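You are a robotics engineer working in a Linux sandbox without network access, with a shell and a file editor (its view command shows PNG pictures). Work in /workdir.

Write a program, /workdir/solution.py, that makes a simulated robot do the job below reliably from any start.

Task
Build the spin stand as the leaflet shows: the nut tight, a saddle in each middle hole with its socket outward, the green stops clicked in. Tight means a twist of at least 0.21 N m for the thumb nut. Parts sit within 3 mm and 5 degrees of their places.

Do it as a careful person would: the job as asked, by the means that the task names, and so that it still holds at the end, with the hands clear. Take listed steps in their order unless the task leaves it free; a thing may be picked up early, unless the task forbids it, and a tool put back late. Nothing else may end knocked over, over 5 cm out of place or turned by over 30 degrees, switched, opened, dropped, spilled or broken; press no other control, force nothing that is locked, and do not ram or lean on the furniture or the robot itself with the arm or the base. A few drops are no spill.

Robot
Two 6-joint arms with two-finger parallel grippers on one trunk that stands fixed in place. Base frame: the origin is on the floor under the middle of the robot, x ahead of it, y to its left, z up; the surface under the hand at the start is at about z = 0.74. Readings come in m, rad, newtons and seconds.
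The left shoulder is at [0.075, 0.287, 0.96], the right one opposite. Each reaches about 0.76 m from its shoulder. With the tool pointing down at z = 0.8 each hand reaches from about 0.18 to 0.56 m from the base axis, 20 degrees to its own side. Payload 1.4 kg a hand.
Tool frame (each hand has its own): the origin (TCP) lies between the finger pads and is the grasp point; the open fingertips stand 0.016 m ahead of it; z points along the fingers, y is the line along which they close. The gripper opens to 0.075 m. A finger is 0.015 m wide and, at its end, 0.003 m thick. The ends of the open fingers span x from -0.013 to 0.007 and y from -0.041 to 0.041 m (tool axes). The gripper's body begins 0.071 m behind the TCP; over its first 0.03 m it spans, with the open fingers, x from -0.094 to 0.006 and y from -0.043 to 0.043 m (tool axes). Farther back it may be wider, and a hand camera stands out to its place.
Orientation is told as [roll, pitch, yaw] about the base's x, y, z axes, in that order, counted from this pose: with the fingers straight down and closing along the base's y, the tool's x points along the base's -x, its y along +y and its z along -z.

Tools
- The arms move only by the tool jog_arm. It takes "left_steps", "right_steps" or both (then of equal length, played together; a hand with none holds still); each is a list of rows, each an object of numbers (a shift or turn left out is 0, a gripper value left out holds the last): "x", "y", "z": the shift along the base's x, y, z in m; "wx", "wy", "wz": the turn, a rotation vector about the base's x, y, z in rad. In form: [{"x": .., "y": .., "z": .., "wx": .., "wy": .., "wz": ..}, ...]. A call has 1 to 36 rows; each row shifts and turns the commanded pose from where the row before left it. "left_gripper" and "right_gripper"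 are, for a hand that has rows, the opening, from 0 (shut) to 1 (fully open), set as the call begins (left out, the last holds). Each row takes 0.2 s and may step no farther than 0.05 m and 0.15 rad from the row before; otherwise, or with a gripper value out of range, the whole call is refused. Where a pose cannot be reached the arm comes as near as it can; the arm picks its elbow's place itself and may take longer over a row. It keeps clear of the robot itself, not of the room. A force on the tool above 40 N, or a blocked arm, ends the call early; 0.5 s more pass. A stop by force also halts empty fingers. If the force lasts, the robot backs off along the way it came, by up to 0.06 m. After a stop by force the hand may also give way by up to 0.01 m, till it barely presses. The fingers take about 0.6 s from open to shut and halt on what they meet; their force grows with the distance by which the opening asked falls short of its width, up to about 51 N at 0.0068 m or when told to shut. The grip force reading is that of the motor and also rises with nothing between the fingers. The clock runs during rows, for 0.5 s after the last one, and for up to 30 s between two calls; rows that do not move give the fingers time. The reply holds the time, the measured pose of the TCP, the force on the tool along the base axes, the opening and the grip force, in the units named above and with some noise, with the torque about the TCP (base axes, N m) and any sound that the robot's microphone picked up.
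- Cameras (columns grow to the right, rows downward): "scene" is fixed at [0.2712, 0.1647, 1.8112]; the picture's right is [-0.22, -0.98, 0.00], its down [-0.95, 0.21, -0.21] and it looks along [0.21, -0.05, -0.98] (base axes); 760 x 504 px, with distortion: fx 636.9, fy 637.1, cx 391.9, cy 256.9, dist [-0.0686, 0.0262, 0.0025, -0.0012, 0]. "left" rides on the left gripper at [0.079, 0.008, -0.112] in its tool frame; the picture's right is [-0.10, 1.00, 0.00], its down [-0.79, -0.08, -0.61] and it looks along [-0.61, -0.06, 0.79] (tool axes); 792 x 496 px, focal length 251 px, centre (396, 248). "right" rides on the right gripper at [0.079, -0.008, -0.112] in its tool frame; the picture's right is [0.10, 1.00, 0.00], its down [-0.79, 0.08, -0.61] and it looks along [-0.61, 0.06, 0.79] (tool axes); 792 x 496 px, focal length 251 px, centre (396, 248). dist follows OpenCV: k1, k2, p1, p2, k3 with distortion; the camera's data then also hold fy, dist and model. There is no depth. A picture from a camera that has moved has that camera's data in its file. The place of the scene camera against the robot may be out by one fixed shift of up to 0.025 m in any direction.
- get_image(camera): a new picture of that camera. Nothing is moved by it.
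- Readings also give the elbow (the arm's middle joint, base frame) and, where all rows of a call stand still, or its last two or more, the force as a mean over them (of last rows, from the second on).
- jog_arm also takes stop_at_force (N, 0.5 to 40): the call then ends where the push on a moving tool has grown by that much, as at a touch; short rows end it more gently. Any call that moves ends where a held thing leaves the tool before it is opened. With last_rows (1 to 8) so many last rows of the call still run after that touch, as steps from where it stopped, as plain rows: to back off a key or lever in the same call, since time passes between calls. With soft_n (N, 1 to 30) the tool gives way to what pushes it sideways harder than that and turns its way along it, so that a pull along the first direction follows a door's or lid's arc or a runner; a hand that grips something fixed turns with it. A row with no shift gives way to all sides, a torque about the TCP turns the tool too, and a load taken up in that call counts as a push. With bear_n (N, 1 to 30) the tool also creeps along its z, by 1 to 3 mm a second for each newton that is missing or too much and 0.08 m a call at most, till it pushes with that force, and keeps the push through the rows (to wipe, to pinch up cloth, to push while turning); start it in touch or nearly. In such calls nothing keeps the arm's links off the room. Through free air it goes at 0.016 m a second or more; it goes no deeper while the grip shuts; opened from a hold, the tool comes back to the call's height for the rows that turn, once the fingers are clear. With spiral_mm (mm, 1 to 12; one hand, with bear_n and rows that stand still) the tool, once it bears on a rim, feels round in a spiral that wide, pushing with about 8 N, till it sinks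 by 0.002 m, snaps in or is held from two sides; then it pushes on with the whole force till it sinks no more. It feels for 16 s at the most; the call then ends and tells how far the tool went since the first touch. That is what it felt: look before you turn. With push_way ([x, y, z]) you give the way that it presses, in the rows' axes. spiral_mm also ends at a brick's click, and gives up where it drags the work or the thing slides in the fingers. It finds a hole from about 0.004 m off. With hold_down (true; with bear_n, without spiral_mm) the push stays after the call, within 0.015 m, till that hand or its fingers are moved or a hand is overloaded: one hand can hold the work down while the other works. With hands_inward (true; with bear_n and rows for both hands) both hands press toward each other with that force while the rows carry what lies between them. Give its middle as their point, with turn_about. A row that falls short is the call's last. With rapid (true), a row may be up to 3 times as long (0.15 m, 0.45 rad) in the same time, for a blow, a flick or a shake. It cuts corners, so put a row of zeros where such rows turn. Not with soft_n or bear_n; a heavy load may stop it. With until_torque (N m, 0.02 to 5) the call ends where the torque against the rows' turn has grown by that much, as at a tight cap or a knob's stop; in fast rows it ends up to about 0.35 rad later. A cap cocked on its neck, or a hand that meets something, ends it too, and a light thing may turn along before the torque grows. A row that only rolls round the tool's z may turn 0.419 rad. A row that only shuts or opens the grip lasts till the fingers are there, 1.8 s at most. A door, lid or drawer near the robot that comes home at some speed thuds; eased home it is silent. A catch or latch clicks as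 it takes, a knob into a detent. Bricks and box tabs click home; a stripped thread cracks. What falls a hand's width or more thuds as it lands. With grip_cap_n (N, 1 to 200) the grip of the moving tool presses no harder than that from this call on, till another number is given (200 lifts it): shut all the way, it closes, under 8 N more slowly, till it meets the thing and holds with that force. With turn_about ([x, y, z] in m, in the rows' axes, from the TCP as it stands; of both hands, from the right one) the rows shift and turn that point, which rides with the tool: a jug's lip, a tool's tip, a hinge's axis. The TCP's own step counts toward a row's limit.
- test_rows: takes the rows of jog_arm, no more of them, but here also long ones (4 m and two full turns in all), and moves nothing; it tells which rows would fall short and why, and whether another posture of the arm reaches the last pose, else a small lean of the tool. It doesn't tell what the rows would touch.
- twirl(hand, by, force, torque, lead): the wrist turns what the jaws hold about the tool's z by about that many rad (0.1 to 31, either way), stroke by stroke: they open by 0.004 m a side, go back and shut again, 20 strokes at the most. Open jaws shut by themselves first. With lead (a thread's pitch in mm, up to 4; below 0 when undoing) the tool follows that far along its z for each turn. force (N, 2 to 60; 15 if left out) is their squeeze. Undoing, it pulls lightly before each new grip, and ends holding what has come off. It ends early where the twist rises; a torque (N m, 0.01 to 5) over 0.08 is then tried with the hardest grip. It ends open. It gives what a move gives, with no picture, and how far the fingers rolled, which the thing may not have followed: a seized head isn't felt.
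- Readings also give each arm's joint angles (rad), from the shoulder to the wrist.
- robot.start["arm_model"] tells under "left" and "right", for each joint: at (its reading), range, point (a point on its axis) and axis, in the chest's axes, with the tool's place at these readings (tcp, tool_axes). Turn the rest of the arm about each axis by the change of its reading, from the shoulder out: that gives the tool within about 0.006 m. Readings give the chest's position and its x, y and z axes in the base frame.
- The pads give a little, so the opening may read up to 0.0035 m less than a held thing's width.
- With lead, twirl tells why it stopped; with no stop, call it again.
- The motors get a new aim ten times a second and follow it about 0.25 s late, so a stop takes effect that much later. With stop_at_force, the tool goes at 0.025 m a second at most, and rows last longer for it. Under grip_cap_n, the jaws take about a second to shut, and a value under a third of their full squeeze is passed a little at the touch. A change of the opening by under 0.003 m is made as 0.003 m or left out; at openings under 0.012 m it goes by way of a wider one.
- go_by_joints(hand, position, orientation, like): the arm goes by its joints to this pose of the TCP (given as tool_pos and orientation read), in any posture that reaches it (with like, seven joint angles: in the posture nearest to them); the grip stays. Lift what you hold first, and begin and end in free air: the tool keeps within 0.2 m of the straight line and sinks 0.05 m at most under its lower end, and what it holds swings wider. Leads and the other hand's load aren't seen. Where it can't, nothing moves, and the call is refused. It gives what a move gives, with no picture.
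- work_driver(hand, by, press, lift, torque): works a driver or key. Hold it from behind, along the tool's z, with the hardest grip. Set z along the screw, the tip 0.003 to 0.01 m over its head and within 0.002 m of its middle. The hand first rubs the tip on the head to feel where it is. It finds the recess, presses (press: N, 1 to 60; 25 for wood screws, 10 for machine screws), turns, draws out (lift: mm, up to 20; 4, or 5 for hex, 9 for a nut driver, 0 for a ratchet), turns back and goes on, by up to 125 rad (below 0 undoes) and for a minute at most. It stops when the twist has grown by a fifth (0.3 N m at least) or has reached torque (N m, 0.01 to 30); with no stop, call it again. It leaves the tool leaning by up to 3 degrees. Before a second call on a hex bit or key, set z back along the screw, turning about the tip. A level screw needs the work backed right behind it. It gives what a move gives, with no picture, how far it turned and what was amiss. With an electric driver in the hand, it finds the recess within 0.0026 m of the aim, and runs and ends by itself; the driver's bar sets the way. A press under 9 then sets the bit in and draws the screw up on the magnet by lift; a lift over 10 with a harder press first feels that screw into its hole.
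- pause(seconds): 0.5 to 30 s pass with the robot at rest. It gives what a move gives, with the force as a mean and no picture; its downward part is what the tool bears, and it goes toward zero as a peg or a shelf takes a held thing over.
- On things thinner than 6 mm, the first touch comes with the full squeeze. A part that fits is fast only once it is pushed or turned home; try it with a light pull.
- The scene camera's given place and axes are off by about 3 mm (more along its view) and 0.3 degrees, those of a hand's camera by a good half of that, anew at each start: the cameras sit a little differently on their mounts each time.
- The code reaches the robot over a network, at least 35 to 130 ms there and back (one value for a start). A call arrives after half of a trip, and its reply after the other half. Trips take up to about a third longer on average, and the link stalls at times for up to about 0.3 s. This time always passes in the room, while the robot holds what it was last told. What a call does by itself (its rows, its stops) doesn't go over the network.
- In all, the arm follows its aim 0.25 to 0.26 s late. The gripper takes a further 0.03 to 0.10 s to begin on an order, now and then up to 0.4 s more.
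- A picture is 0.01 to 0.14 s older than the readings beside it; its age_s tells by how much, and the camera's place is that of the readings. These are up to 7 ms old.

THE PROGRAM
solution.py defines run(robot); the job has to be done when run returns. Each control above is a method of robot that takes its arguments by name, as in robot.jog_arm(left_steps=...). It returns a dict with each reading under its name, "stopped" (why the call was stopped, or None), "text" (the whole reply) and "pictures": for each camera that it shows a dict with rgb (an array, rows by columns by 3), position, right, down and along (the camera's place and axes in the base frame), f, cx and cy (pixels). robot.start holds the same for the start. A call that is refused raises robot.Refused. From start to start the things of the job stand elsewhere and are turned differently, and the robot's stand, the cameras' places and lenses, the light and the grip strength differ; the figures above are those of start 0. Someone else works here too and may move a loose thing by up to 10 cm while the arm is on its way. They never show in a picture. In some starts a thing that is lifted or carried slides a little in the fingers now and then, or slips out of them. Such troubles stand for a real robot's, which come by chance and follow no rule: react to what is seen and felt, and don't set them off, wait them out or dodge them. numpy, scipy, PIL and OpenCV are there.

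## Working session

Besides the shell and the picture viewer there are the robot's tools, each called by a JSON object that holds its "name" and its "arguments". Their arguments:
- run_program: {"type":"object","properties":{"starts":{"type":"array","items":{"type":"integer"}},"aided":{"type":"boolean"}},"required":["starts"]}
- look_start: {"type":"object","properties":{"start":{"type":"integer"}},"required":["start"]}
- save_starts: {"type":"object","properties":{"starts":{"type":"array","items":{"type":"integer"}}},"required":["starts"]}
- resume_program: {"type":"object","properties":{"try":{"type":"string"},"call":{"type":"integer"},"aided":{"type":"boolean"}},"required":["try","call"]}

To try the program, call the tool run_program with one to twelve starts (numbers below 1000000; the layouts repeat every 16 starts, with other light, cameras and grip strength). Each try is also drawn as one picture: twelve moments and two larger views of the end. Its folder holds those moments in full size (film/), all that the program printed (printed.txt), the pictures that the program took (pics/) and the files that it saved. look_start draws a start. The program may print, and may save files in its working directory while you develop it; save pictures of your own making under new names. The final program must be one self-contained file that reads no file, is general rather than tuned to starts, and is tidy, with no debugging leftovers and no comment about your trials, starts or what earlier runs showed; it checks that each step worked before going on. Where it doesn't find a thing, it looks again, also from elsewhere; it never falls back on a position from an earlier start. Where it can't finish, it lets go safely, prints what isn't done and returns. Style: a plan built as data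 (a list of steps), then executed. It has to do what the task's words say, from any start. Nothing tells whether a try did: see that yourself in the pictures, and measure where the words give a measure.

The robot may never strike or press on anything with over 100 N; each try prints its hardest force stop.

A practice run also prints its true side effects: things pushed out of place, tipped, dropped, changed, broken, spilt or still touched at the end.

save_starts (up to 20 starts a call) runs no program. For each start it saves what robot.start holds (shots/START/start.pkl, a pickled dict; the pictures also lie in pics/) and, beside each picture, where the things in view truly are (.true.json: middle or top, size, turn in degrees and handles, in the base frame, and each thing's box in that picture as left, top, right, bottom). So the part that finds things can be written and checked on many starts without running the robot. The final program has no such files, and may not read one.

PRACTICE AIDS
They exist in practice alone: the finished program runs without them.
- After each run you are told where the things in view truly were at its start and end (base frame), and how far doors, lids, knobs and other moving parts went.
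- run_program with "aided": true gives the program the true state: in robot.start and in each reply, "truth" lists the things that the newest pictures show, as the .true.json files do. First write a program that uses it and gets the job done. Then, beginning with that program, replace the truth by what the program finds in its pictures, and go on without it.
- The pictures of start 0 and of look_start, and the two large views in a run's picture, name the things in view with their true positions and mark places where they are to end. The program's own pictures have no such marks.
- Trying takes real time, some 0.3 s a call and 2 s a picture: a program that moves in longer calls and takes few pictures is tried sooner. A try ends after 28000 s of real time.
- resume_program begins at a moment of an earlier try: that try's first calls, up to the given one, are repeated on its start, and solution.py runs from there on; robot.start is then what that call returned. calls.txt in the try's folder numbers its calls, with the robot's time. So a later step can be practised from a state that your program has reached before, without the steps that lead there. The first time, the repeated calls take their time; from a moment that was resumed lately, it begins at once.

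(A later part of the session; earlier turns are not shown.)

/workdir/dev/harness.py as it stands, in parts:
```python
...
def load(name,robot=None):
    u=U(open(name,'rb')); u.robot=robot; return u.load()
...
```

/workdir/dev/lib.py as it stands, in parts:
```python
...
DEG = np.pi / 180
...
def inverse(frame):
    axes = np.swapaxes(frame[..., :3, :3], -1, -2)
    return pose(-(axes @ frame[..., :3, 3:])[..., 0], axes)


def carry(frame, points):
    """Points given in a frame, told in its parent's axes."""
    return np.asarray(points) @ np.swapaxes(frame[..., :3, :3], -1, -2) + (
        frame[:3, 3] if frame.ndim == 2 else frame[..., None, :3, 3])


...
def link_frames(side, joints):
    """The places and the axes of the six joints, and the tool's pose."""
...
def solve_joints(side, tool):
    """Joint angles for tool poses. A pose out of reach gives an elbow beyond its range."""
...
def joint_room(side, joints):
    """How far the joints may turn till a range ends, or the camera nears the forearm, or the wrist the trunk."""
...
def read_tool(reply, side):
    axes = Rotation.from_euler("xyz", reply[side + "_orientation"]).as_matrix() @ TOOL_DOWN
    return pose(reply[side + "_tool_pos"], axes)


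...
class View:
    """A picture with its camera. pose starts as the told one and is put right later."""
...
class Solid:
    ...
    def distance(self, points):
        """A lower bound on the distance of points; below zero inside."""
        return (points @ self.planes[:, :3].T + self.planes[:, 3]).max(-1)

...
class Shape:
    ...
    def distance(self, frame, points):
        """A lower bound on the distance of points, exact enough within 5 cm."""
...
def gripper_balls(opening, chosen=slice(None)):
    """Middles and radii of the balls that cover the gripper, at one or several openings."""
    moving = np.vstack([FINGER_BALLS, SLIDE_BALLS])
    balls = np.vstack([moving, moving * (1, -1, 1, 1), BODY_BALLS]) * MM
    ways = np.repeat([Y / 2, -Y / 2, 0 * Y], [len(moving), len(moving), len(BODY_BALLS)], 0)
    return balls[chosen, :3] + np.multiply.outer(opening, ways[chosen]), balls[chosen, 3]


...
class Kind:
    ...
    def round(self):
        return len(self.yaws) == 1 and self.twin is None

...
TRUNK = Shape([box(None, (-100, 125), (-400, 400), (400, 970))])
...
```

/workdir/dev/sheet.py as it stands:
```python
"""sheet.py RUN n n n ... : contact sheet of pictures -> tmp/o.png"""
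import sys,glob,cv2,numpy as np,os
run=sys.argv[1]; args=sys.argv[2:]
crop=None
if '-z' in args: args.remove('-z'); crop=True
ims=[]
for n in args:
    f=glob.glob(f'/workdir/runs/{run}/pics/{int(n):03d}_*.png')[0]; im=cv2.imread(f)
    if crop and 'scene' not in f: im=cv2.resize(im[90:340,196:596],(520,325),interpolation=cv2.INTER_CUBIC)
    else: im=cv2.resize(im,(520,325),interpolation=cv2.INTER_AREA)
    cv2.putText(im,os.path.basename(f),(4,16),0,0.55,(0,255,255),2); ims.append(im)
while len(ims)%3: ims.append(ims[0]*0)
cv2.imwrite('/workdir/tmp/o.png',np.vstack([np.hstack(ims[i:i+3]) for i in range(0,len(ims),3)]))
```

View /workdir/tmp/o.png

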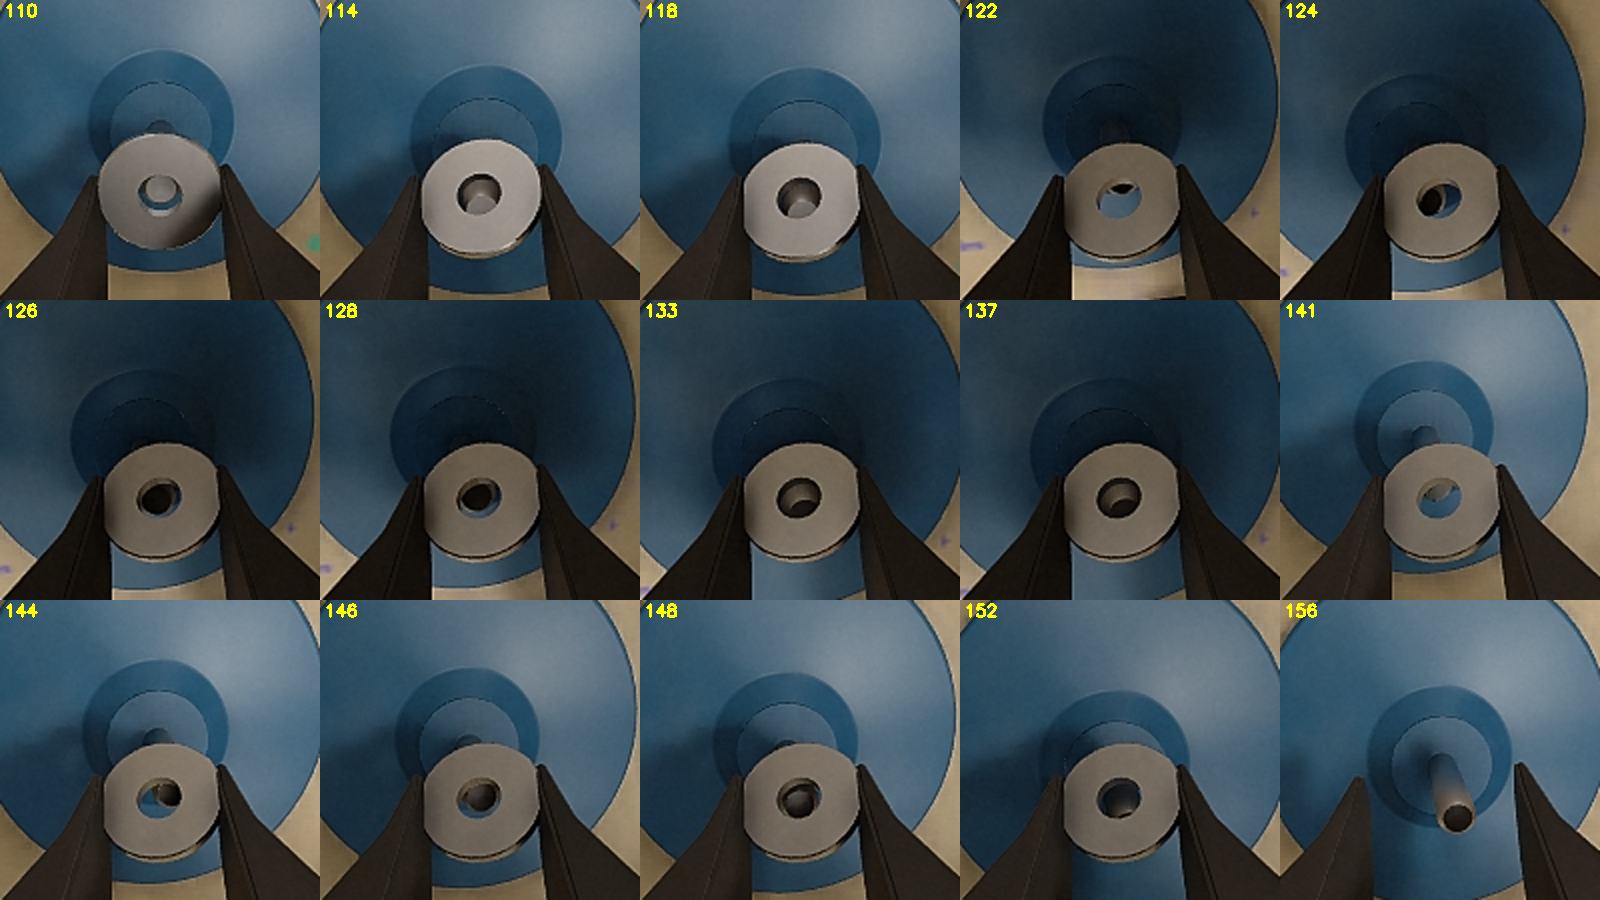

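```bash
cd /workdir; cat tmp/r4.py; ls runs/041_start109r/; cat src/g_fitting.py; sed -n 1,200p dev/harness.py | head -80
```

```text
B=load(out+'/state_survey1.pkl',G['rec']); G['quiet']=1
L,Rt=B.hands
R.i=at(460); v=B.look(L); arm=B.world.all(SILVER_ARM)[0]; B.world.turn_rotor(149.3*DEG); B.refit_carrier(L,v,arm)
th=B.world.all(BLACK_ARM)[0]
V={}
for n in (463,465,467):
    R.i=at(n); Rt.opening=0.036; v=V[n]=B.look(Rt); B.refit_lying(Rt,v,th)
T=th.frame.copy(); D=(-16,-12,-8,-5,-3,0,3,5,8,12,16)
for n in V:
    o=[]
    for d in D:
        th.frame=T@pose(d*MM*X); f=fit_lying([V[n]],th.kind,th.frame,B.in_front(Rt,V[n],th),2*MM,0.06,1.08); B.refit_lying(Rt,V[n],th)
        o.append(f'{d}>{(inverse(T)@th.frame)[0,3]*1e3:.1f}q{f.quality:.2f}')
    print(n,*o)
th.frame=T
Rt.load,Rt.width,Rt.opening=th,0.022,0.021
R.i=at(470); v=B.look(Rt); pl=inverse(v.tool)@th.frame; pl[1,3]=0
R.i=at(470); H=B.find_grip(Rt,pl)
for n in (476,480):
    R.i=at(n); v=B.look(Rt); o=[]
    for d in D:
        Rt.held=H@pose(d*MM*X); f=B.fit_held(Rt,v,Rt.held,held_doubt(v.tool,Rt.held,0.6*MM,0.015)); h=B.refit_held(Rt,v)
        o.append(f'{d}>{(inverse(v.tool@H)@h)[0,3]*1e3:.1f}q{f.quality:.2f}')
    print(n,*o)
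log.pkl
pics
state_make_room0.pkl
state_survey0.pkl
state_survey1.pkl
state_t1.pkl
state_t2.pkl
state_t3.pkl
trace.txt
# ---------------------------------------------------------------- fitting a shape to pictures

def likeness(rgb, table_tone, ranges, lenient=False):
    """From 0 to 1: how well colours lie in their ranges. A lenient test allows for deep shade."""
    red, green, blue = np.moveaxis(np.log(rgb + 6), -1, 0)
    limits, total = (ranges + table_tone[:, None]).astype(np.float32), 0
    hue = 0.07 + 0.12 * np.clip(np.float32(table_tone[2] - 0.4) - green, 0, 1) if lenient else 0.05
    for index, (tone, width) in enumerate(((red - green, hue), (blue - green, hue), (green, 0.5 if lenient else 0.25))):
        total = total + ((tone - np.clip(tone, limits[..., index, 0], limits[..., index, 1])) / width) ** 2
    return np.exp(-0.5 * total)


def hidden_by(shapes, eye, points):
    """Which points one of the (shape, frame) pairs hides from an eye."""
    rays, result = unit(points - eye), np.zeros(len(points), bool)
    for shape, frame in shapes:
        way = carry(frame, shape.middle) - eye
        if (way @ way - (rays @ way) ** 2 < shape.radius ** 2).any():
            result |= shape.blocks(frame, eye, points)
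    return result


class Outline:
    """Points on a shape's visible edges in one view, and how edge-like the picture is across them."""
    STEP = 0.5

    def __init__(self, view, shape, frame, others, spacing):
        eye = carry(inverse(frame), view.place)
        start, end, first, second = shape.edges.transpose(1, 0, 2)
        fronts = [((eye - start) * normal).sum(-1) > 0 for normal in (first, second)]
        rim = fronts[0] != fronts[1]
        usable = rim | (fronts[0] & ((first * second).sum(-1) < 0.85))
        corners = carry(frame, shape.edges[:, :2])
        usable &= view.shows(view.pixels(corners)).any(-1) & ((corners - view.place) @ view.pose[:3, 2] > 0.03).all(-1)
        spans = length(np.diff(view.pixels(corners), axis=1)[:, 0]) * usable
        ends = np.cumsum(spans)
        marks = np.arange(0.5 * spacing, ends[-1], max(spacing, ends[-1] / 500))
        edge = np.searchsorted(ends, marks)
        part = (ends[edge] - marks) / spans[edge]
        along, outward = (end - start)[edge], unit(first + second)[edge]
        local = start[edge] + part[:, None] * along
        across = unit(np.cross(local - eye, along))
        across *= np.sign((across * outward).sum(-1) + 1e-9)[:, None]
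        points, lifted = carry(frame, local), carry(frame, local + 0.3 * MM * outward)
        seen = view.shows(view.pixels(points))
        seen[seen] = ~hidden_by([(shape, frame), *others], view.place, lifted[seen])
        self.view, self.edge, self.part, self.local = view, edge[seen], part[seen], local[seen]
        self.rim, self.ranges = rim[self.edge], shape.ranges[self.edge]
        self.pixels = view.pixels(points[seen])
        tangent = unit(view.pixels(carry(frame, self.local + 1e-4 * unit(along[seen]))) - self.pixels)
        self.normals = tangent[:, ::-1] * (1, -1)
        aside = view.pixels(carry(frame, self.local + 1e-4 * across[seen])) - self.pixels
        self.normals *= np.sign((self.normals * aside).sum(-1))[:, None]

    def __len__(self):
        return len(self.local)

    def offsets(self, frame):
        """How far the points move outward if the shape stands at frame, and the derivatives."""
        points = carry(frame, self.local)
        by_point = np.einsum("ni,nij->nj", self.normals * self.view.focal, projection(self.view.pose, points)[1])
        return (((self.view.pixels(points) - self.pixels) * self.normals).sum(-1),
                by_step(by_point[:, None], points - frame[:3, 3])[:, 0])

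    def scan(self, reach):
        """Samples the picture across the points, up to reach pixels either way."""
        self.half = int(reach / self.STEP)
        across = np.arange(-self.half - 5, self.half + 6)[:, None] * self.STEP * self.normals[:, None]
        sideways = (self.normals[:, ::-1] * (1, -1))[:, None]
        lines = [(self.pixels[:, None] + across + aside * sideways).astype(np.float32) for aside in (-1, 0, 1)]
        colours = sum(cv2.remap(self.view.rgb, line, None, cv2.INTER_LINEAR, borderMode=cv2.BORDER_REPLICATE)
                      .astype(np.float32) for line in lines) / 3
        colours = (colours[:, :-2] + 2 * colours[:, 1:-1] + colours[:, 2:]) / 4
        self.jump = length(colours[:, 5:-3] - colours[:, 3:-5])
        level = length(colours[:, 4:-4]) + 60
        inner = likeness(colours[:, :-8], self.view.table_tone, self.ranges[:, None], True)
        outer = likeness(colours[:, 8:], self.view.table_tone, self.ranges[:, None])
        strength = 1 - np.exp(-(self.jump / level / 0.06) ** 2)
        peaks = (self.jump >= np.roll(self.jump, 1, 1)) & (self.jump > np.roll(self.jump, -1, 1))
        peaks[:, [0, -1]] = False
        self.answer = (peaks * strength * (0.1 + 0.9 * inner) * self.view.shows(lines[1][:, 5:-5])
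                       * np.where(self.rim[:, None], 1 - 0.6 * outer, 0.6 * outer)).astype(np.float32)

    def score(self, offsets, width):
        """The summed answers for columns of offsets, with the answers widened."""
        kernel = np.exp(-0.5 * (np.arange(-12, 13) / 4.0) ** 2)
        wide = self.answer.copy()
        for shift in range(1, int(3 * width / self.STEP) + 1):
            fade = np.interp(shift * self.STEP / width, np.arange(13) / 4.0, kernel[12:])
            wide[:, shift:] = np.maximum(wide[:, shift:], fade * self.answer[:, :-shift])
            wide[:, :-shift] = np.maximum(wide[:, :-shift], fade * self.answer[:, shift:])
        index = np.rint(offsets / self.STEP).astype(int) + self.half
        inside = (index >= 0) & (index <= 2 * self.half)
        return (np.take_along_axis(wide, np.clip(index, 0, 2 * self.half), 1) * inside).sum(0)

    def nearest(self, offsets, width):
        """For each point the likeliest edge near its offset: where it lies and how sure it is."""
        grid = np.arange(-self.half, self.half + 1) * self.STEP
        rated = self.answer / (1 + ((grid - offsets[:, None]) / width) ** 2) ** 2
        rows, best = np.arange(len(self)), np.clip(rated.argmax(1), 1, 2 * self.half - 1)
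        before, top, after = (self.jump[rows, best + shift] for shift in (-1, 0, 1))
        fine = np.clip(0.5 * (after - before) / np.maximum(2 * top - before - after, 1e-6), -0.5, 0.5)
        return grid[best] + fine * self.STEP, rated[rows, best]


@dataclass
class Fit:
    frame: np.ndarray
    quality: float = 0.0
    points: int = 0


def fit_shape(views, shape, frame, doubt, others=()):
    """The pose near frame at which a shape's edges fit the views best; doubt is frame's covariance.

    A seventh unknown lets all outlines swell a little, as blur and contrast make them do.
    """
    values, vectors = np.linalg.eigh(doubt)
    root = np.c_[vectors * np.sqrt(np.maximum(values, 0)), np.zeros(6)]
    state, result = np.zeros(7), Fit(frame)
    draws = np.random.default_rng(0).standard_normal((7, 1200))
    draws[:, 0] = draws[6] = 0
    for scope in (1.0, 0.35, 0.0):
        now = nudged(frame, root @ state)
        outlines = [line for line in (Outline(view, shape, now, others, 2.5) for view in views) if len(line) > 3]
        if not outlines:
            return Fit(frame)
        scores = -1.5 * ((state[:, None] + scope * draws) ** 2).sum(0)
        for line in outlines:
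            slope = line.offsets(now)[1] @ root * scope
            swing = np.percentile(length(slope), 80)
            line.scan(np.clip(3 + 2.5 * swing, 4, 40))
            line.width = np.clip(0.25 * swing, 0.8, 3.0)
            scores += line.score(slope @ draws, line.width) if scope else 0
        state = state + scope * draws[:, scores.argmax()]
        for widen in (2.0, 1.5, 1.0, 1.0):
            normal, pull, support = np.eye(7), -state, 0.0
            for line in outlines:
                offsets, slope = line.offsets(nudged(frame, root @ state))
                slope = slope @ root
                slope[:, 6] = 0.25 * line.rim
                offsets = offsets + slope[:, 6] * state[6]
                found, weight = line.nearest(offsets, widen * line.width * 1.3)
                normal = normal + slope.T @ (slope * weight[:, None]) / line.width ** 2
                pull = pull + slope.T @ (weight * (found - offsets)) / line.width ** 2
                support += np.minimum(weight / np.where(line.rim, 0.6, 0.4), 1).sum()
            state = state + np.linalg.solve(normal, pull)
        count = sum(map(len, outlines))
        result = Fit(nudged(frame, root @ state), support / count, count)
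    return result


"""Development only: runs lib with tracing, checkpoints and resuming."""
import os,sys; sys.path.insert(0,'/workdir/dev')
from rec import *
import lib,traceback,functools,io,json
from lib import *
np.set_printoptions(precision=1,suppress=True,linewidth=200,floatmode='fixed')
KINDS={k.name:k for k in (BASE,JIG,LEAFLET)+PARTS}
class P(pickle.Pickler):
    def persistent_id(s,o):
        if isinstance(o,Kind): return ('k',o.name)
        if isinstance(o,Rec): return ('r',)
class U(pickle.Unpickler):
    robot=None
    def persistent_load(s,p): return KINDS[p[1]] if p[0]=='k' else s.robot
def save(B,name):
    for h in B.hands: h.reply=strip(h.reply)
    with open(name,'wb') as f: P(f).dump(B)
def load(name,robot=None):
    u=U(open(name,'rb')); u.robot=robot; return u.load()
G={'depth':0,'rec':None,'out':None,'pics':0}
def say(*a):
    if G['out']: print(f"{G['rec'].n:4d}"+' '*G['depth'],*a,file=G['out'],flush=True)
def describe(T):
    z=T[:3,2]; y=T[:3,1]; yaw=np.arctan2(-y[0],y[1]); h=np.array([np.cos(yaw),np.sin(yaw),0])
    return f'{(T[:3,3]-TABLE*Z)*1e3} y{yaw/DEG:.0f} l{np.arctan2(z@h,-z[2])/DEG:.0f} r{np.arcsin(y[2])/DEG:.0f}'
def st(s): return f'{s[:3]*1e3}mm {s[3:]/DEG}deg'
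def brief(a):
    if isinstance(a,Hand): return a.side
    if isinstance(a,Thing): return f'{a.kind.name}@{((a.place-TABLE*Z)*1e3).round().astype(int)}'+(f'U{a.frame[2,:3].round().astype(int)}' if a.upset else '')+'F'*bool(a.flipped)
    if isinstance(a,Seat): return a.kind.name
    if isinstance(a,Move): return f'[{a.hand.side} {brief(a.thing)} {describe(a.tool)} open{a.opening*1e3:.0f} turn{a.turn/DEG:.0f} c{a.cost:.1f}]' if a.hand else '[none]'
    if isinstance(a,np.ndarray): return describe(a) if a.shape==(4,4) else st(a) if a.shape==(6,) else str(a*1e3) if a.shape==(3,) else f'arr{a.shape}'
    if isinstance(a,(float,np.floating)): return f'{a:.4g}'
    if isinstance(a,(bool,np.bool_,int,str)): return str(a)
    return '.'
def trace(cls,name,result=True):
    f=getattr(cls,name)
    @functools.wraps(f)
    def g(s,*a,**k):
        say(name,*[brief(x) for x in a]); G['depth']+=1
        try:
            r=f(s,*a,**k)
            if result and r is not None: say('->',brief(r))
            return r
        except Trouble as e:
            if not hasattr(e,'said'): say('SURPRISE' if isinstance(e,Surprise) else 'TROUBLE',e); e.said=1
            raise
        finally: G['depth']-=1
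    setattr(cls,name,g)
def install():
    names={id(k.shape):k.name for k in KINDS.values()}
    f0=lib.fit_shape
    def fit(views,shape,frame,doubt,others=()):
        r=f0(views,shape,frame,doubt,others)
        if len(views)>1 and sys._getframe(2).f_code.co_name in ('offset_of','trial_'): say(f'  fit review {names[id(shape)]} q{r.quality:.2f} n{r.points} d{st(step_between(frame,r.frame))}')
        if len(views)==1 and hasattr(views[0],'call') and id(shape) in names and not G.get('quiet'):
            who=sys._getframe(1).f_code.co_name
            say(f'  fit {who} {names[id(shape)]} q{r.quality:.2f} n{r.points} d{st(step_between(frame,r.frame))}')
            G['rec'].note(kind=names[id(shape)],call=views[0].call,start=frame,frame=r.frame,quality=r.quality,who=who,doubt=doubt)
        return r
    lib.fit_shape=fit
    l0=Observer.look
    def look(s,hand):
        v=l0(s,hand); v.call=G['rec'].n
        say(f'look {hand.side} hits {v.hits}/{len(v.marks)} sd{np.sqrt(np.trace(v.doubt[:3,:3]))*1e3:.2f} tool {describe(v.tool)} vs model {(v.tool-hand.tool)[:3,3]*1e3}')
        G['rec'].note(view=v.call,pose=v.pose,tool=v.tool,tone=v.table_tone,opening=hand.opening,held=hand.held if hand.load else None,load=hand.load.kind.name if hand.load else None,
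                      things=[(t.kind.name,t.frame,t.mounted) for t in s.world.things if t is not hand.load],side=hand.side)
        return v
    Observer.look=look
    p0=Hand.play
    def play(s,aims,opening=None,**k):
        try: return p0(s,aims,opening,**k)
        finally:
            say(f'  {sys._getframe(2).f_code.co_name}.{sys._getframe(1).f_code.co_name} {s.side[0]} rows{len(aims)} trail{(s.tool-s.aimed)[:3,3]*1e3} F{s.force} Tz{s.reply[s.side+"_torque"][2]:.2f} open{s.opening*1e3:.1f}',
                *[f'{k}={v}' for k,v in s.reply.items() if k in('stopped','heard') and v])
    Hand.play=play
    for cls in (Observer,Builder):
        for n,f in list(vars(cls).items()):
            if callable(f) and not n.startswith('_') and n not in QUIET: trace(cls,n)
    s0=lib.search
```

```bash
cd /workdir; grep -n "TROUBLE\|DIVERGED" runs/041_start102r/trace.txt runs/041_start103r/trace.txt | cut -c1-150; tail -1 runs/041_start102r/trace.txt | cut -c1-100; grep -n "" runs/041_start102/calls.txt | sed -n '530,600p' | awk '{printf "%s %s %s | ", $1,$2,$4}'; ls runs/041_start102/pics | grep png | sort -n | awk -F_ '$1>570 && $1<720' | tr '\n' ' '
```

```text
runs/041_start102r/trace.txt:497: 211    DIVERGED /workdir/runs/041_start102/pics/242_scene.png left
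runs/041_start102r/trace.txt:498: 211    TROUBLE diverged
runs/041_start102r/trace.txt:591: 246      TROUBLE the silver arm is not where it was
runs/041_start102r/trace.txt:604: 248  DIVERGED /workdir/runs/041_start102/pics/282_left.png scene
runs/041_start102r/trace.txt:667: 563      DIVERGED /workdir/runs/041_start102/pics/613_scene.png right
runs/041_start102r/trace.txt:668: 563      TROUBLE diverged
runs/041_start103r/trace.txt:443: 175      DIVERGED /workdir/runs/041_start103/pics/205_scene.png left
runs/041_start103r/trace.txt:444: 175      TROUBLE diverged
 585   search base 1 base@[462 110   0] q0.39
530:530 1031.8 get_image | 531:531 1033.8 jog_arm | 532:532 1035.4 jog_arm | 533:533 1035.4 get_image | 534:534 1037.3 jog_arm | 535:535 1038.9 jog_arm | 536:536 1038.9 get_image | 537:537 1039.8 jog_arm | 538:538 1041.5 jog_arm | 539:539 1044.9 jog_arm | 540:540 1045.0 get_image | 541:541 1048.6 jog_arm | 542:542 1048.6 get_image | 543:543 1050.9 jog_arm | 544:544 1050.9 get_image | 545:545 1052.9 jog_arm | 546:546 1053.0 get_image | 547:547 1055.0 jog_arm | 548:548 1055.0 get_image | 549:549 1057.8 jog_arm | 550:550 1057.8 get_image | 551:551 1062.0 jog_arm | 552:552 1065.6 jog_arm | 553:553 1065.6 get_image | 554:554 1068.0 jog_arm | 555:555 1068.1 get_image | 556:556 1070.1 jog_arm | 557:557 1070.1 get_image | 558:558 1072.2 jog_arm | 559:559 1072.2 get_image | 560:560 1074.8 jog_arm | 561:561 1074.8 get_image | 562:562 1079.0 jog_arm | 563:563 1091.4 get_image | 564:564 1094.6 jog_arm | 565:565 1094.6 get_image | 566:566 1096.8 jog_arm | 567:567 1096.9 get_image | 568:568 1098.9 jog_arm | 569:569 1098.9 get_image | 570:570 1100.9 jog_arm | 571:571 1101.0 get_image | 572:572 1103.6 jog_arm | 573:573 1103.6 get_image | 574:574 1107.4 jog_arm | 575:575 1110.8 jog_arm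 | 576:576 1110.8 get_image | 577:577 1113.3 jog_arm | 578:578 1113.3 get_image | 579:579 1115.3 jog_arm | 580:580 1115.3 get_image | 581:581 1117.5 jog_arm | 582:582 1117.6 get_image | 583:583 1120.2 jog_arm | 584:584 1120.2 get_image | 585:585 1124.2 jog_arm | 586:586 1140.5 jog_arm | 587:587 1140.5 get_image | 588:588 1143.4 jog_arm | 589:589 1143.4 get_image | 590:590 1145.7 jog_arm | 591:591 1145.7 get_image | 592:592 1147.4 jog_arm | 593:593 1148.3 jog_arm | 594:594 1156.1 jog_arm | 595:595 1157.2 jog_arm | 596:596 1158.2 jog_arm | 597:597 1159.7 jog_arm | 598:598 1159.7 get_image | 599:599 1163.7 jog_arm | 600:600 1168.5 jog_arm | 573_left.png 575_left.png 577_left.png 579_left.png 582_left.png 585_left.png 590_scene.png 592_left.png 594_left.png 596_left.png 598_left.png 600_left.png 603_right.png 605_right.png 607_right.png 609_right.png 611_right.png 613_scene.png 615_left.png 617_left.png 619_left.png 621_left.png 623_left.png 626_right.png 628_right.png 630_right.png 632_right.png 634_right.png 637_left.png 639_left.png 641_left.png 649_left.png 652_right.png 658_scene.png 660_left.png 662_left.png 664_left.png 666_left.png 668_left.png 671_right.png 673_right.png 675_right.png 677_right.png 679_right.png 682_left.png 687_scene.png 689_left.png 691_left.png 693_left.png 695_left.png 697_left.png 700_right.png 702_right.png 704_right.png 706_right.png 708_right.png 711_right.png 713_right.png 715_right.png 717_right.png 
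```

```bash
cd /workdir; python3 dev/sheet.py 041_start102 585 590 613 637 641 649 652 658 668 679 682 687; grep -n "" runs/041_start102/calls.txt | sed -n '598,632p' | awk '{printf "%s %s %s | ", $1,$2,$4}'; ls runs/041_start102/film
```

```text
598:598 1159.7 get_image | 599:599 1163.7 jog_arm | 600:600 1168.5 jog_arm | 601:601 1168.5 get_image | 602:602 1170.4 jog_arm | 603:603 1171.3 jog_arm | 604:604 1172.9 jog_arm | 605:605 1173.8 jog_arm | 606:606 1178.6 jog_arm | 607:607 1178.7 get_image | 608:608 1181.5 jog_arm | 609:609 1181.5 get_image | 610:610 1183.8 jog_arm | 611:611 1183.8 get_image | 612:612 1186.2 jog_arm | 613:613 1186.2 get_image | 614:614 1188.2 jog_arm | 615:615 1188.3 get_image | 616:616 1190.9 jog_arm | 617:617 1190.9 get_image | 618:618 1194.5 jog_arm | 619:619 1197.3 jog_arm | 620:620 1197.3 get_image | 621:621 1199.5 jog_arm | 622:622 1199.6 get_image | 623:623 1201.8 jog_arm | 624:624 1201.8 get_image | 625:625 1204.2 jog_arm | 626:626 1204.2 get_image | 627:627 1207.2 jog_arm | 628:628 1207.3 get_image | 629:629 1210.9 jog_arm | 630:630 1226.5 jog_arm | 631:631 1226.5 get_image | 632:632 1229.5 jog_arm | 00_0s.png
01_78s.png
02_121s.png
03_200s.png
04_313s.png
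05_440s.png
06_674s.png
07_887s.png
08_1045s.png
09_1235s.png
10_1448s.png
11_1645s.png
```

View /workdir/tmp/o.png

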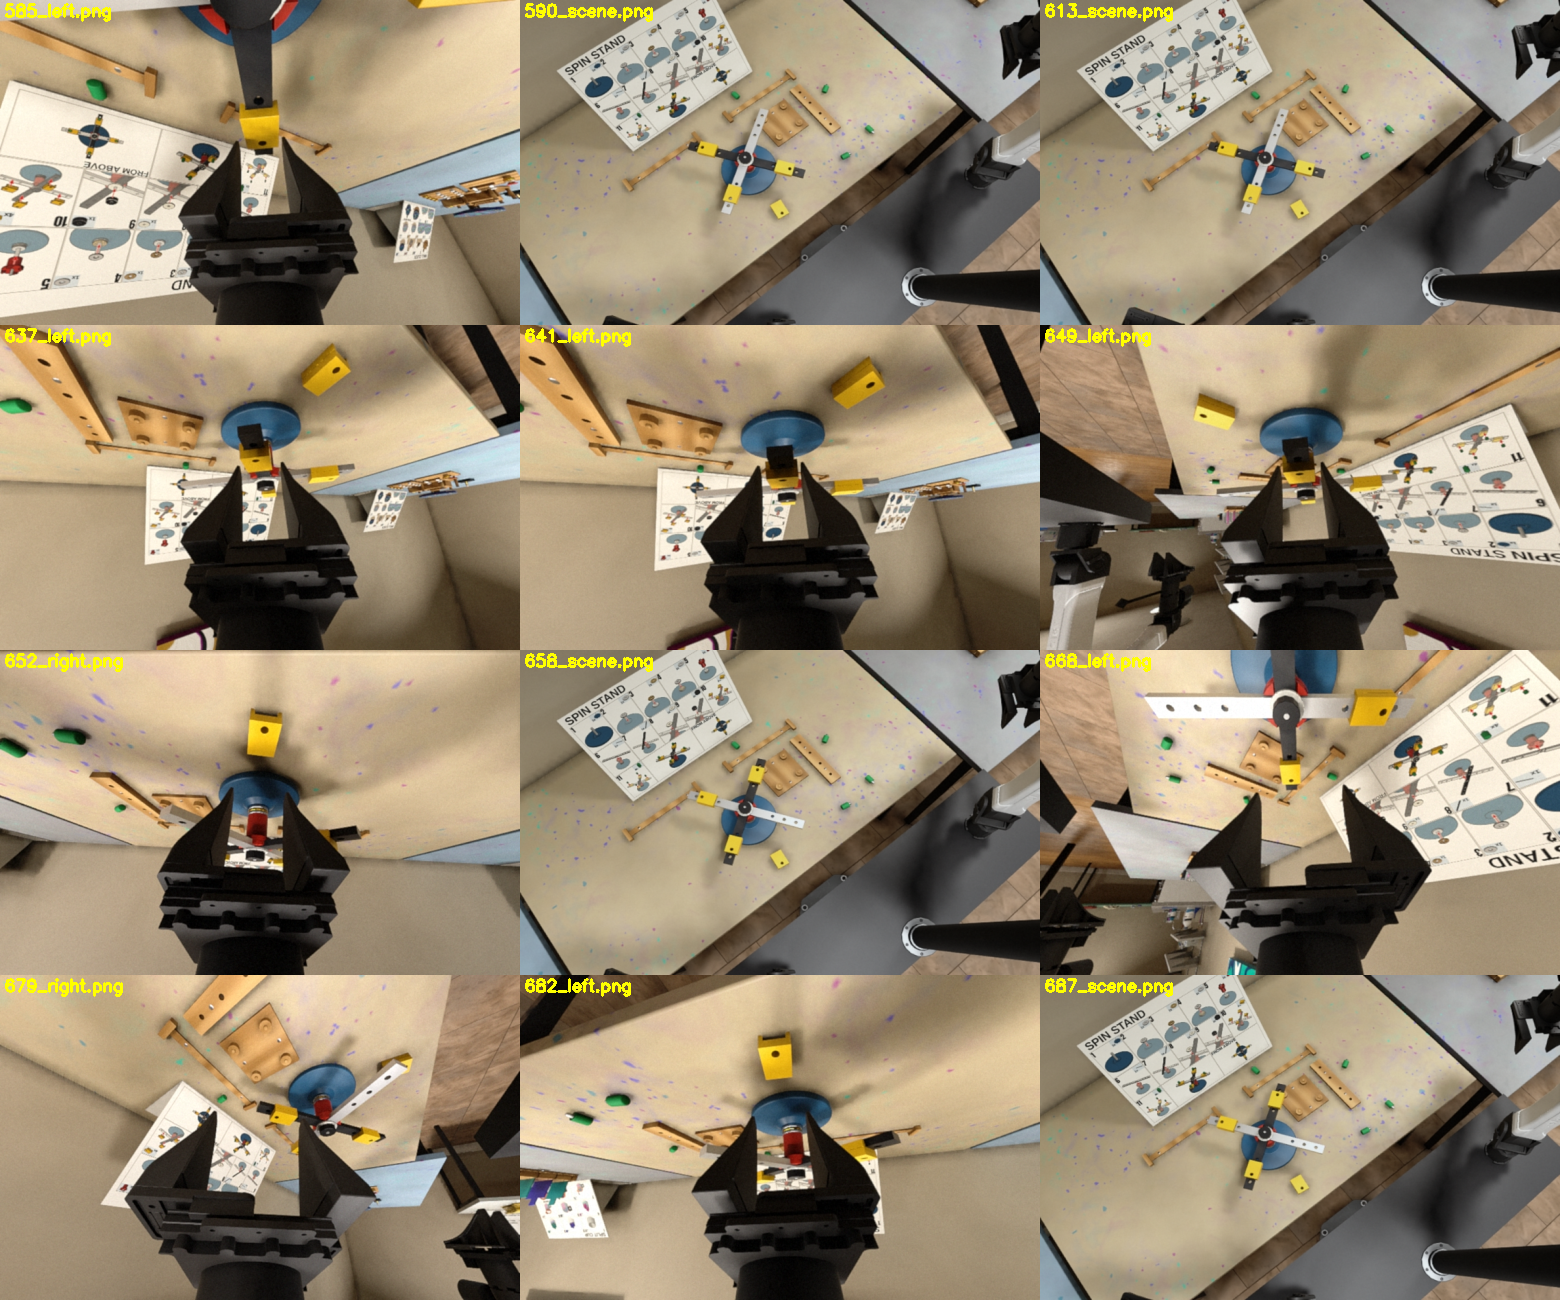

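```bash
cd /workdir; grep -n "search saddle\|TROUBLE\|DIVERGED" runs/041_start102r/trace.txt | cut -c1-250; cat > tmp/t1.py <<'E'
import sys,json,glob,pickle; sys.path.insert(0,'/workdir/dev')
from lib import *
import cv2
np.set_printoptions(precision=3,suppress=True,linewidth=200)
run='041_start102'; st=pickle.load(open('/workdir/shots/102/start.pkl','rb'))
eye={k:inverse(read_tool(st,k))@View(st['pictures'][k]).told for k in('left','right')}
for n in (637,641,652,682,711,713,715,717,719,721):
  for f in glob.glob(f'/workdir/runs/{run}/pics/{n}_*.json'):
    d=json.load(open(f)); d['rgb']=np.zeros((2,2,3),np.uint8); k=f.rsplit('_',1)[1][:-5]
    if k=='scene': continue
    T=View(d).told@inverse(eye[k]); q=solve_joints(k,T); pl=link_frames(k,q)[0]
    z=T[:3,2]; y=T[:3,1]; yaw=np.arctan2(-y[0],y[1]); h=np.array([np.cos(yaw),np.sin(yaw),0])
    m,r=gripper_balls(0.045); P=carry(T,m); D=TRUNK.distance(np.eye(4),P)-r
    print(n,k,T[:3,3],'yaw',round(yaw/DEG),'lean',round(np.arctan2(z@h,-z[2])/DEG),'q',q,'room',round(joint_room(k,q),3),'\n    elbow',pl[2],'wrist',pl[3],pl[4],'trunk',round(D.min(),3),P[D.argmin()])
E
python3 tmp/t1.py; grep -rn "robot's body\|robot itself\|out of reach" runs/*/printed.txt runs/*/trace.txt 2>/dev/null | grep -v "lies out" | cut -c1-220 | head -20
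```

```text
49:  25  search saddle 4 saddle@[524 441   0] q0.86 saddle@[475 281   0] q0.79 saddle@[499 358   0] q0.72
497: 211    DIVERGED /workdir/runs/041_start102/pics/242_scene.png left
498: 211    TROUBLE diverged
546: 233  search saddle 4 saddle@[498 358   0] q0.80 saddle@[524 441   0] q0.79 saddle@[475 281   0] q0.77
591: 246      TROUBLE the silver arm is not where it was
604: 248  DIVERGED /workdir/runs/041_start102/pics/282_left.png scene
647: 562  search saddle 4
667: 563      DIVERGED /workdir/runs/041_start102/pics/613_scene.png right
668: 563      TROUBLE diverged
637 left [0.338 0.034 0.886] yaw 34 lean 39 q [-0.945  0.479  0.073 -0.547  0.676  1.524] room 0.312 
    elbow [0.143 0.185 1.194] wrist [ 0.284 -0.009  1.117] [ 0.283 -0.009  1.043] trunk 0.071 [ 0.217 -0.041  0.927]
641 left [0.348 0.032 0.86 ] yaw 36 lean 40 q [-0.938  0.55   0.079 -0.607  0.7    1.574] room 0.348 
    elbow [0.153 0.172 1.185] wrist [ 0.291 -0.016  1.089] [ 0.29  -0.014  1.015] trunk 0.083 [ 0.229 -0.049  0.897]
652 right [0.308 0.125 0.847] yaw -9 lean 25 q [ 1.097  0.829 -0.391 -0.62  -0.401 -1.229] room 0.303 
    elbow [ 0.158 -0.109  1.138] wrist [0.271 0.111 1.089] [0.277 0.123 1.016] trunk 0.033 [0.179 0.137 0.92 ]
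682 left [0.308 0.125 0.836] yaw -7 lean 29 q [-0.693  0.065  0.828 -1.325  0.271  0.5  ] room 0.223 
    elbow [0.089 0.276 1.223] wrist [0.243 0.148 1.07 ] [0.267 0.128 1.003] trunk 0.029 [0.175 0.136 0.9  ]
711 right [0.305 0.121 0.853] yaw 80 lean 21 q [ 1.015  0.754 -0.28  -0.813  0.167  0.337] room 0.358 
    elbow [ 0.166 -0.129  1.152] wrist [0.295 0.079 1.094] [0.308 0.1   1.024] trunk 0.125 [0.266 0.106 0.915]
713 right [0.31  0.13  0.786] yaw 81 lean 22 q [ 1.012  0.88  -0.223 -1.006  0.187  0.357] room 0.384 
    elbow [ 0.178 -0.111  1.128] wrist [0.301 0.085 1.026] [0.314 0.106 0.957] trunk 0.13 [0.271 0.114 0.848]
715 right [0.311 0.122 0.782] yaw 79 lean 22 q [ 1.005  0.871 -0.19  -1.019  0.173  0.342] room 0.398 
    elbow [ 0.179 -0.113  1.13 ] wrist [0.301 0.08  1.023] [0.314 0.101 0.953] trunk 0.131 [0.272 0.107 0.844]
717 right [0.31  0.123 0.783] yaw 80 lean 22 q [ 1.006  0.869 -0.188 -1.024  0.179  0.342] room 0.4 
    elbow [ 0.179 -0.113  1.13 ] wrist [0.301 0.08  1.023] [0.314 0.101 0.953] trunk 0.13 [0.271 0.108 0.844]
721 right [0.312 0.125 0.771] yaw 79 lean 22 q [ 1.008  0.892 -0.178 -1.067  0.171  0.333] room 0.404 
    elbow [ 0.18  -0.109  1.126] wrist [0.3  0.08 1.01] [0.314 0.102 0.941] trunk 0.131 [0.272 0.11  0.832]
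runs/028_start18/printed.txt:2:Trouble with the black arm: the right arm fell short: out of reach
runs/028_start22/printed.txt:3:Trouble with the green stops: the right arm fell short: out of reach
runs/030_start58/printed.txt:8:Trouble with tightening the thumb nut: the left arm fell short: out of reach
runs/035_start70/printed.txt:1:Trouble with the saddles: the right arm fell short: out of reach
runs/041_start102/printed.txt:4:Trouble with the saddles: the right arm fell short: out of reach
runs/041_start102/printed.txt:5:Trouble with the saddles: the left arm fell short: stopped in row 9 (left hand): the force on the tool passed its limit at 48 N (the readings are from after the stop) (hand on the robot's 
runs/028_start18/trace.txt:945: 380    TROUBLE the right arm fell short: out of reach
runs/028_start18/trace.txt:946: 380   TROUBLE the right arm fell short: out of reach
runs/028_start18/trace.txt:947: 380  TROUBLE the right arm fell short: out of reach
runs/028_start22/trace.txt:1549: 644    TROUBLE the right arm fell short: out of reach
runs/028_start22/trace.txt:1550: 644   TROUBLE the right arm fell short: out of reach
runs/028_start22/trace.txt:1551: 644  TROUBLE the right arm fell short: out of reach
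runs/030_start58/trace.txt:1790: 756  TROUBLE the left arm fell short: out of reach
runs/035_start70/trace.txt:1255: 527      TROUBLE the right arm fell short: out of reach
```

View /workdir/runs/041_start102/film/09_1235s.png

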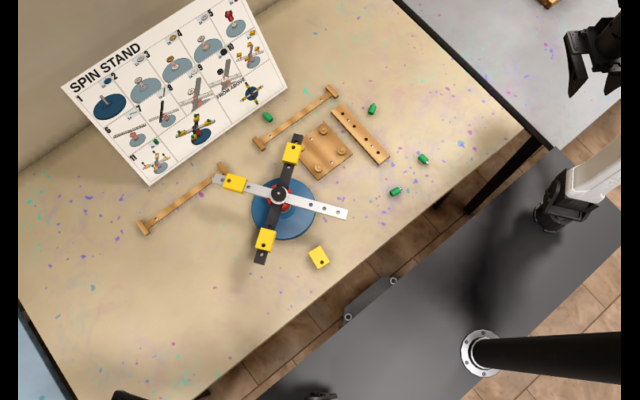

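```bash
cd /workdir; cat > tmp/t2.py <<'E'
import sys,json,glob,pickle,os; sys.path.insert(0,'/workdir/dev')
from lib import *
np.set_printoptions(precision=3,suppress=True,linewidth=200)
st=pickle.load(open('/workdir/shots/102/start.pkl','rb'))
eye={k:inverse(read_tool(st,k))@View(st['pictures'][k]).told for k in('left','right')}
m,r=gripper_balls(0.045); out=[]
for f in glob.glob('/workdir/runs/04[01]_start*[0-9]/pics/*.json')+glob.glob('/workdir/runs/03[5-9]_start*[0-9]/pics/*.json'):
    k=f.rsplit('_',1)[1][:-5]
    if k not in eye: continue
    d=json.load(open(f))
    P=np.array(d['position'])
    if P[0]>0.26 or abs(P[1])>0.45: continue
    d['rgb']=np.zeros((2,2,3),np.uint8)
    T=View(d).told@inverse(eye[k]); P=carry(T,m); ok=(P[:,2]-r<0.96)
    if ok.any(): i=np.argmin(np.where(ok,P[:,0]-r,9)); out.append((P[i,0]-r[i],P[i],f[14:]))
for o in sorted(out,key=lambda o:o[0])[:25]: print(round(o[0],3),*o[1:])
print(len(out))
E
python3 tmp/t2.py; cat > tmp/r5.py <<'E'
B=load(out+'/state_survey0.pkl',G['rec']) if 0 else None
E
ls runs/041_start102r; sed -n 30,60p runs/041_start102r/trace.txt | cut -c1-220; cat shots/102/pics/*scene*.true.json | python3 -c "
import json,sys
d=json.load(sys.stdin)
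print(str(d)[:1500])"
```

```text
0.145 [0.166 0.083 0.932] 039_start80/pics/662_left.json
0.152 [0.173 0.079 0.899] 039_start80/pics/666_left.json
0.153 [0.174 0.134 0.908] 035_start70/pics/606_left.json
0.154 [0.175 0.189 0.895] 041_start97/pics/737_left.json
0.154 [0.175 0.136 0.9  ] 041_start102/pics/682_left.json
0.155 [0.176 0.075 0.901] 039_start80/pics/664_left.json
0.155 [0.176 0.222 0.863] 041_start100/pics/753_left.json
0.156 [0.177 0.215 0.801] 041_start100/pics/757_left.json
0.157 [ 0.178 -0.03   0.935] 039_start90/pics/277_left.json
0.157 [0.178 0.216 0.784] 041_start100/pics/762_left.json
0.157 [0.178 0.134 0.826] 035_start70/pics/616_left.json
0.158 [0.179 0.215 0.802] 041_start100/pics/755_left.json
0.158 [0.179 0.082 0.924] 041_start104/pics/512_left.json
0.158 [0.179 0.137 0.92 ] 041_start102/pics/652_right.json
0.159 [0.18  0.133 0.843] 035_start70/pics/613_left.json
0.159 [0.18  0.135 0.845] 035_start70/pics/611_left.json
0.159 [0.18  0.141 0.86 ] 035_start70/pics/577_right.json
0.159 [0.18  0.114 0.926] 041_start103/pics/618_right.json
0.16 [0.181 0.136 0.917] 035_start70/pics/575_right.json
0.16 [0.181 0.213 0.877] 041_start97/pics/617_right.json
0.161 [0.182 0.079 0.897] 041_start104/pics/516_left.json
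0.162 [0.183 0.074 0.904] 041_start104/pics/514_left.json
0.162 [ 0.183 -0.033  0.903] 039_start90/pics/281_left.json
0.165 [ 0.186 -0.062  0.907] 041_start104/pics/563_right.json
0.165 [ 0.186 -0.07   0.927] 041_start104/pics/815_right.json
501
log.pkl
pics
state_m1.pkl
state_m2.pkl
state_m3.pkl
state_m4.pkl
state_make_room0.pkl
state_survey0.pkl
state_survey1.pkl
state_survey2.pkl
state_survey3.pkl
state_t1.pkl
state_t2.pkl
state_t3.pkl
state_t4.pkl
trace.txt
  17      travel.follow r rows8 trail[-0.1 -0.7 -0.3] F[0 0 0] Tz0.00 open35.0
  18   look right hits 35/60 sd1.88 tool [ 370.6 -359.9  170.1] y-18 l-0 r-8 vs model [ 0.1 -0.0 -0.0]
  18   go right [ 550.0 -380.0  160.0] y-6 l23 r11 0.075
  19      travel.follow r rows7 trail[-3.5 -1.0  0.6] F[0 0 0] Tz0.00 open75.0
  20   look right hits 16/31 sd2.08 tool [ 546.4 -380.3  159.7] y-6 l23 r11 vs model [-0.1  0.2 -0.3]
  20   go right [ 560.0 -160.0  160.0] y-11 l26 r-6 0.035
  21      travel.follow r rows7 trail[5.9 0.9 2.8] F[0 0 0] Tz0.00 open35.0
  22   look right hits 17/29 sd1.78 tool [ 566.2 -157.5  162.3] y-9 l26 r-5 vs model [ 0.4  1.0 -0.2]
  22   go right [470.0 -10.0 170.0] y52 l20 r0 0.075
  23      travel.follow r rows10 trail[ 3.5 -0.5 -2.5] F[0 0 0] Tz0.00 open75.0
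  24   look right hits 27/32 sd1.56 tool [474.7 -12.5 165.6] y50 l20 r-2 vs model [ 0.7 -1.0 -0.9]
  25     travel.follow r rows17 trail[-0.0  0.0  0.0] F[0 0 0] Tz0.00 open75.0
  25   -> .
  25  set_up .
  25   search base 1 base@[462 110   0] q0.54
  25  search leaflet 1 leaflet@[714 117   3] q0.64
  25  search red hub 1 red hub@[334 293   0] q0.65
  25  search silver arm 1 silver arm@[633 279  12] q0.51
  25  search black arm 1 black arm@[633 -58  13] q0.77
  25  search saddle 4 saddle@[524 441   0] q0.86 saddle@[475 281   0] q0.79 saddle@[499 358   0] q0.72
  25  search green stop 4 green stop@[ 538 -235    8] q0.78 green stop@[402 -40   8] q0.74 green stop@[695  -1   8] q0.72 green stop@[ 331 -230    8] q0.69
  25  search clamp disc 1 clamp disc@[558 -86  19] q0.63
  25  search bearing ring 2 bearing ring@[488 -15  19] q0.60 bearing ring@[487 -86  18] q0.58
  25  search ball cage 1 ball cage@[558 -15  18] q0.62
  25  search thumb nut 1 thumb nut@[362 -32   0] q0.76
  25 === state survey0 at call 25 cpu 18
  25 === step 2 making room for the rotor
  25 make_room
  25  lay_aside [right green stop@[402 -40   8] [424.5 -45.5  17.5] y-13 l0 r-0 open30 turn0 c2.3]
  25   take [right green stop@[402 -40   8] [424.5 -45.5  17.5] y-13 l0 r-0 open30 turn0 c2.3]
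  25    reach [right green stop@[402 -40   8] [424.5 -45.5  17.5] y-13 l0 r-0 open30 turn0 c2.3]
{'time_s': 0.0, 'things': [{'name': 'bearing ring', 'centre': [0.483, -0.015, 0.76], 'size': [0.036, 0.036, 0.004], 'yaw': -90.0, 'tilt': 0, 'foot_top_z': [0.758, 0.762], 'box': [370, 202, 388, 220]}, {'name': 'ball cage', 'centre': [0.553, -0.015, 0.761], 'size': [0.036, 0.036, 0.006], 'yaw': -90.0, 'tilt': 0, 'foot_top_z': [0.758, 0.764], 'box': [347, 176, 365, 193]}, {'name': 'bearing ring', 'centre': [0.483, -0.085, 0.76], 'size': [0.036, 0.036, 0.004], 'yaw': -90.0, 'tilt': 0, 'foot_top_z': [0.758, 0.762], 'box': [399, 181, 418, 199]}, {'name': 'red hub', 'centre': [0.33, 0.291, 0.778], 'size': [0.056, 0.056, 0.077], 'yaw': 169.0, 'tilt': 0, 'foot_top_z': [0.74, 0.817], 'box': [276, 360, 310, 395]}, {'name': 'silver arm', 'centre': [0.628, 0.278, 0.757], 'size': [0.3, 0.022, 0.01], 'yaw': -90.0, 'tilt': 0, 'foot_top_z': [0.752, 0.762], 'box': [136, 195, 277, 302]}, {'name': 'black arm', 'centre': [0.628, -0.058, 0.757], 'size': [0.3, 0.022, 0.01], 'yaw': -90.0, 'tilt': 0, 'foot_top_z': [0.752, 0.762], 'box': [284, 99, 412, 195]}, {'name': 'clamp disc', 'centre': [0.553, -0.085, 0.76], 'size': [0.04, 0.04, 0.004], 'yaw': -90.0, 'tilt': 0, 'foot_top_z': [0.758, 0.762], 'box': [375, 154, 395, 173]}, {'name': 'yellow saddle', 'centre': [0.315, 0.119, 0.749], 'size': [0.044, 0.032, 0.019], 'yaw': 172.0, 'tilt': 0, 'foot_top_z': [0.74, 0.759], 'box': [366, 314, 394, 341]}, {'name': 'yellow saddle', 'centre': [0.471, 0.28, 0.749], 'size': [0.044, 0.032, 0.019], 'yaw': 96.0, 'ti
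```

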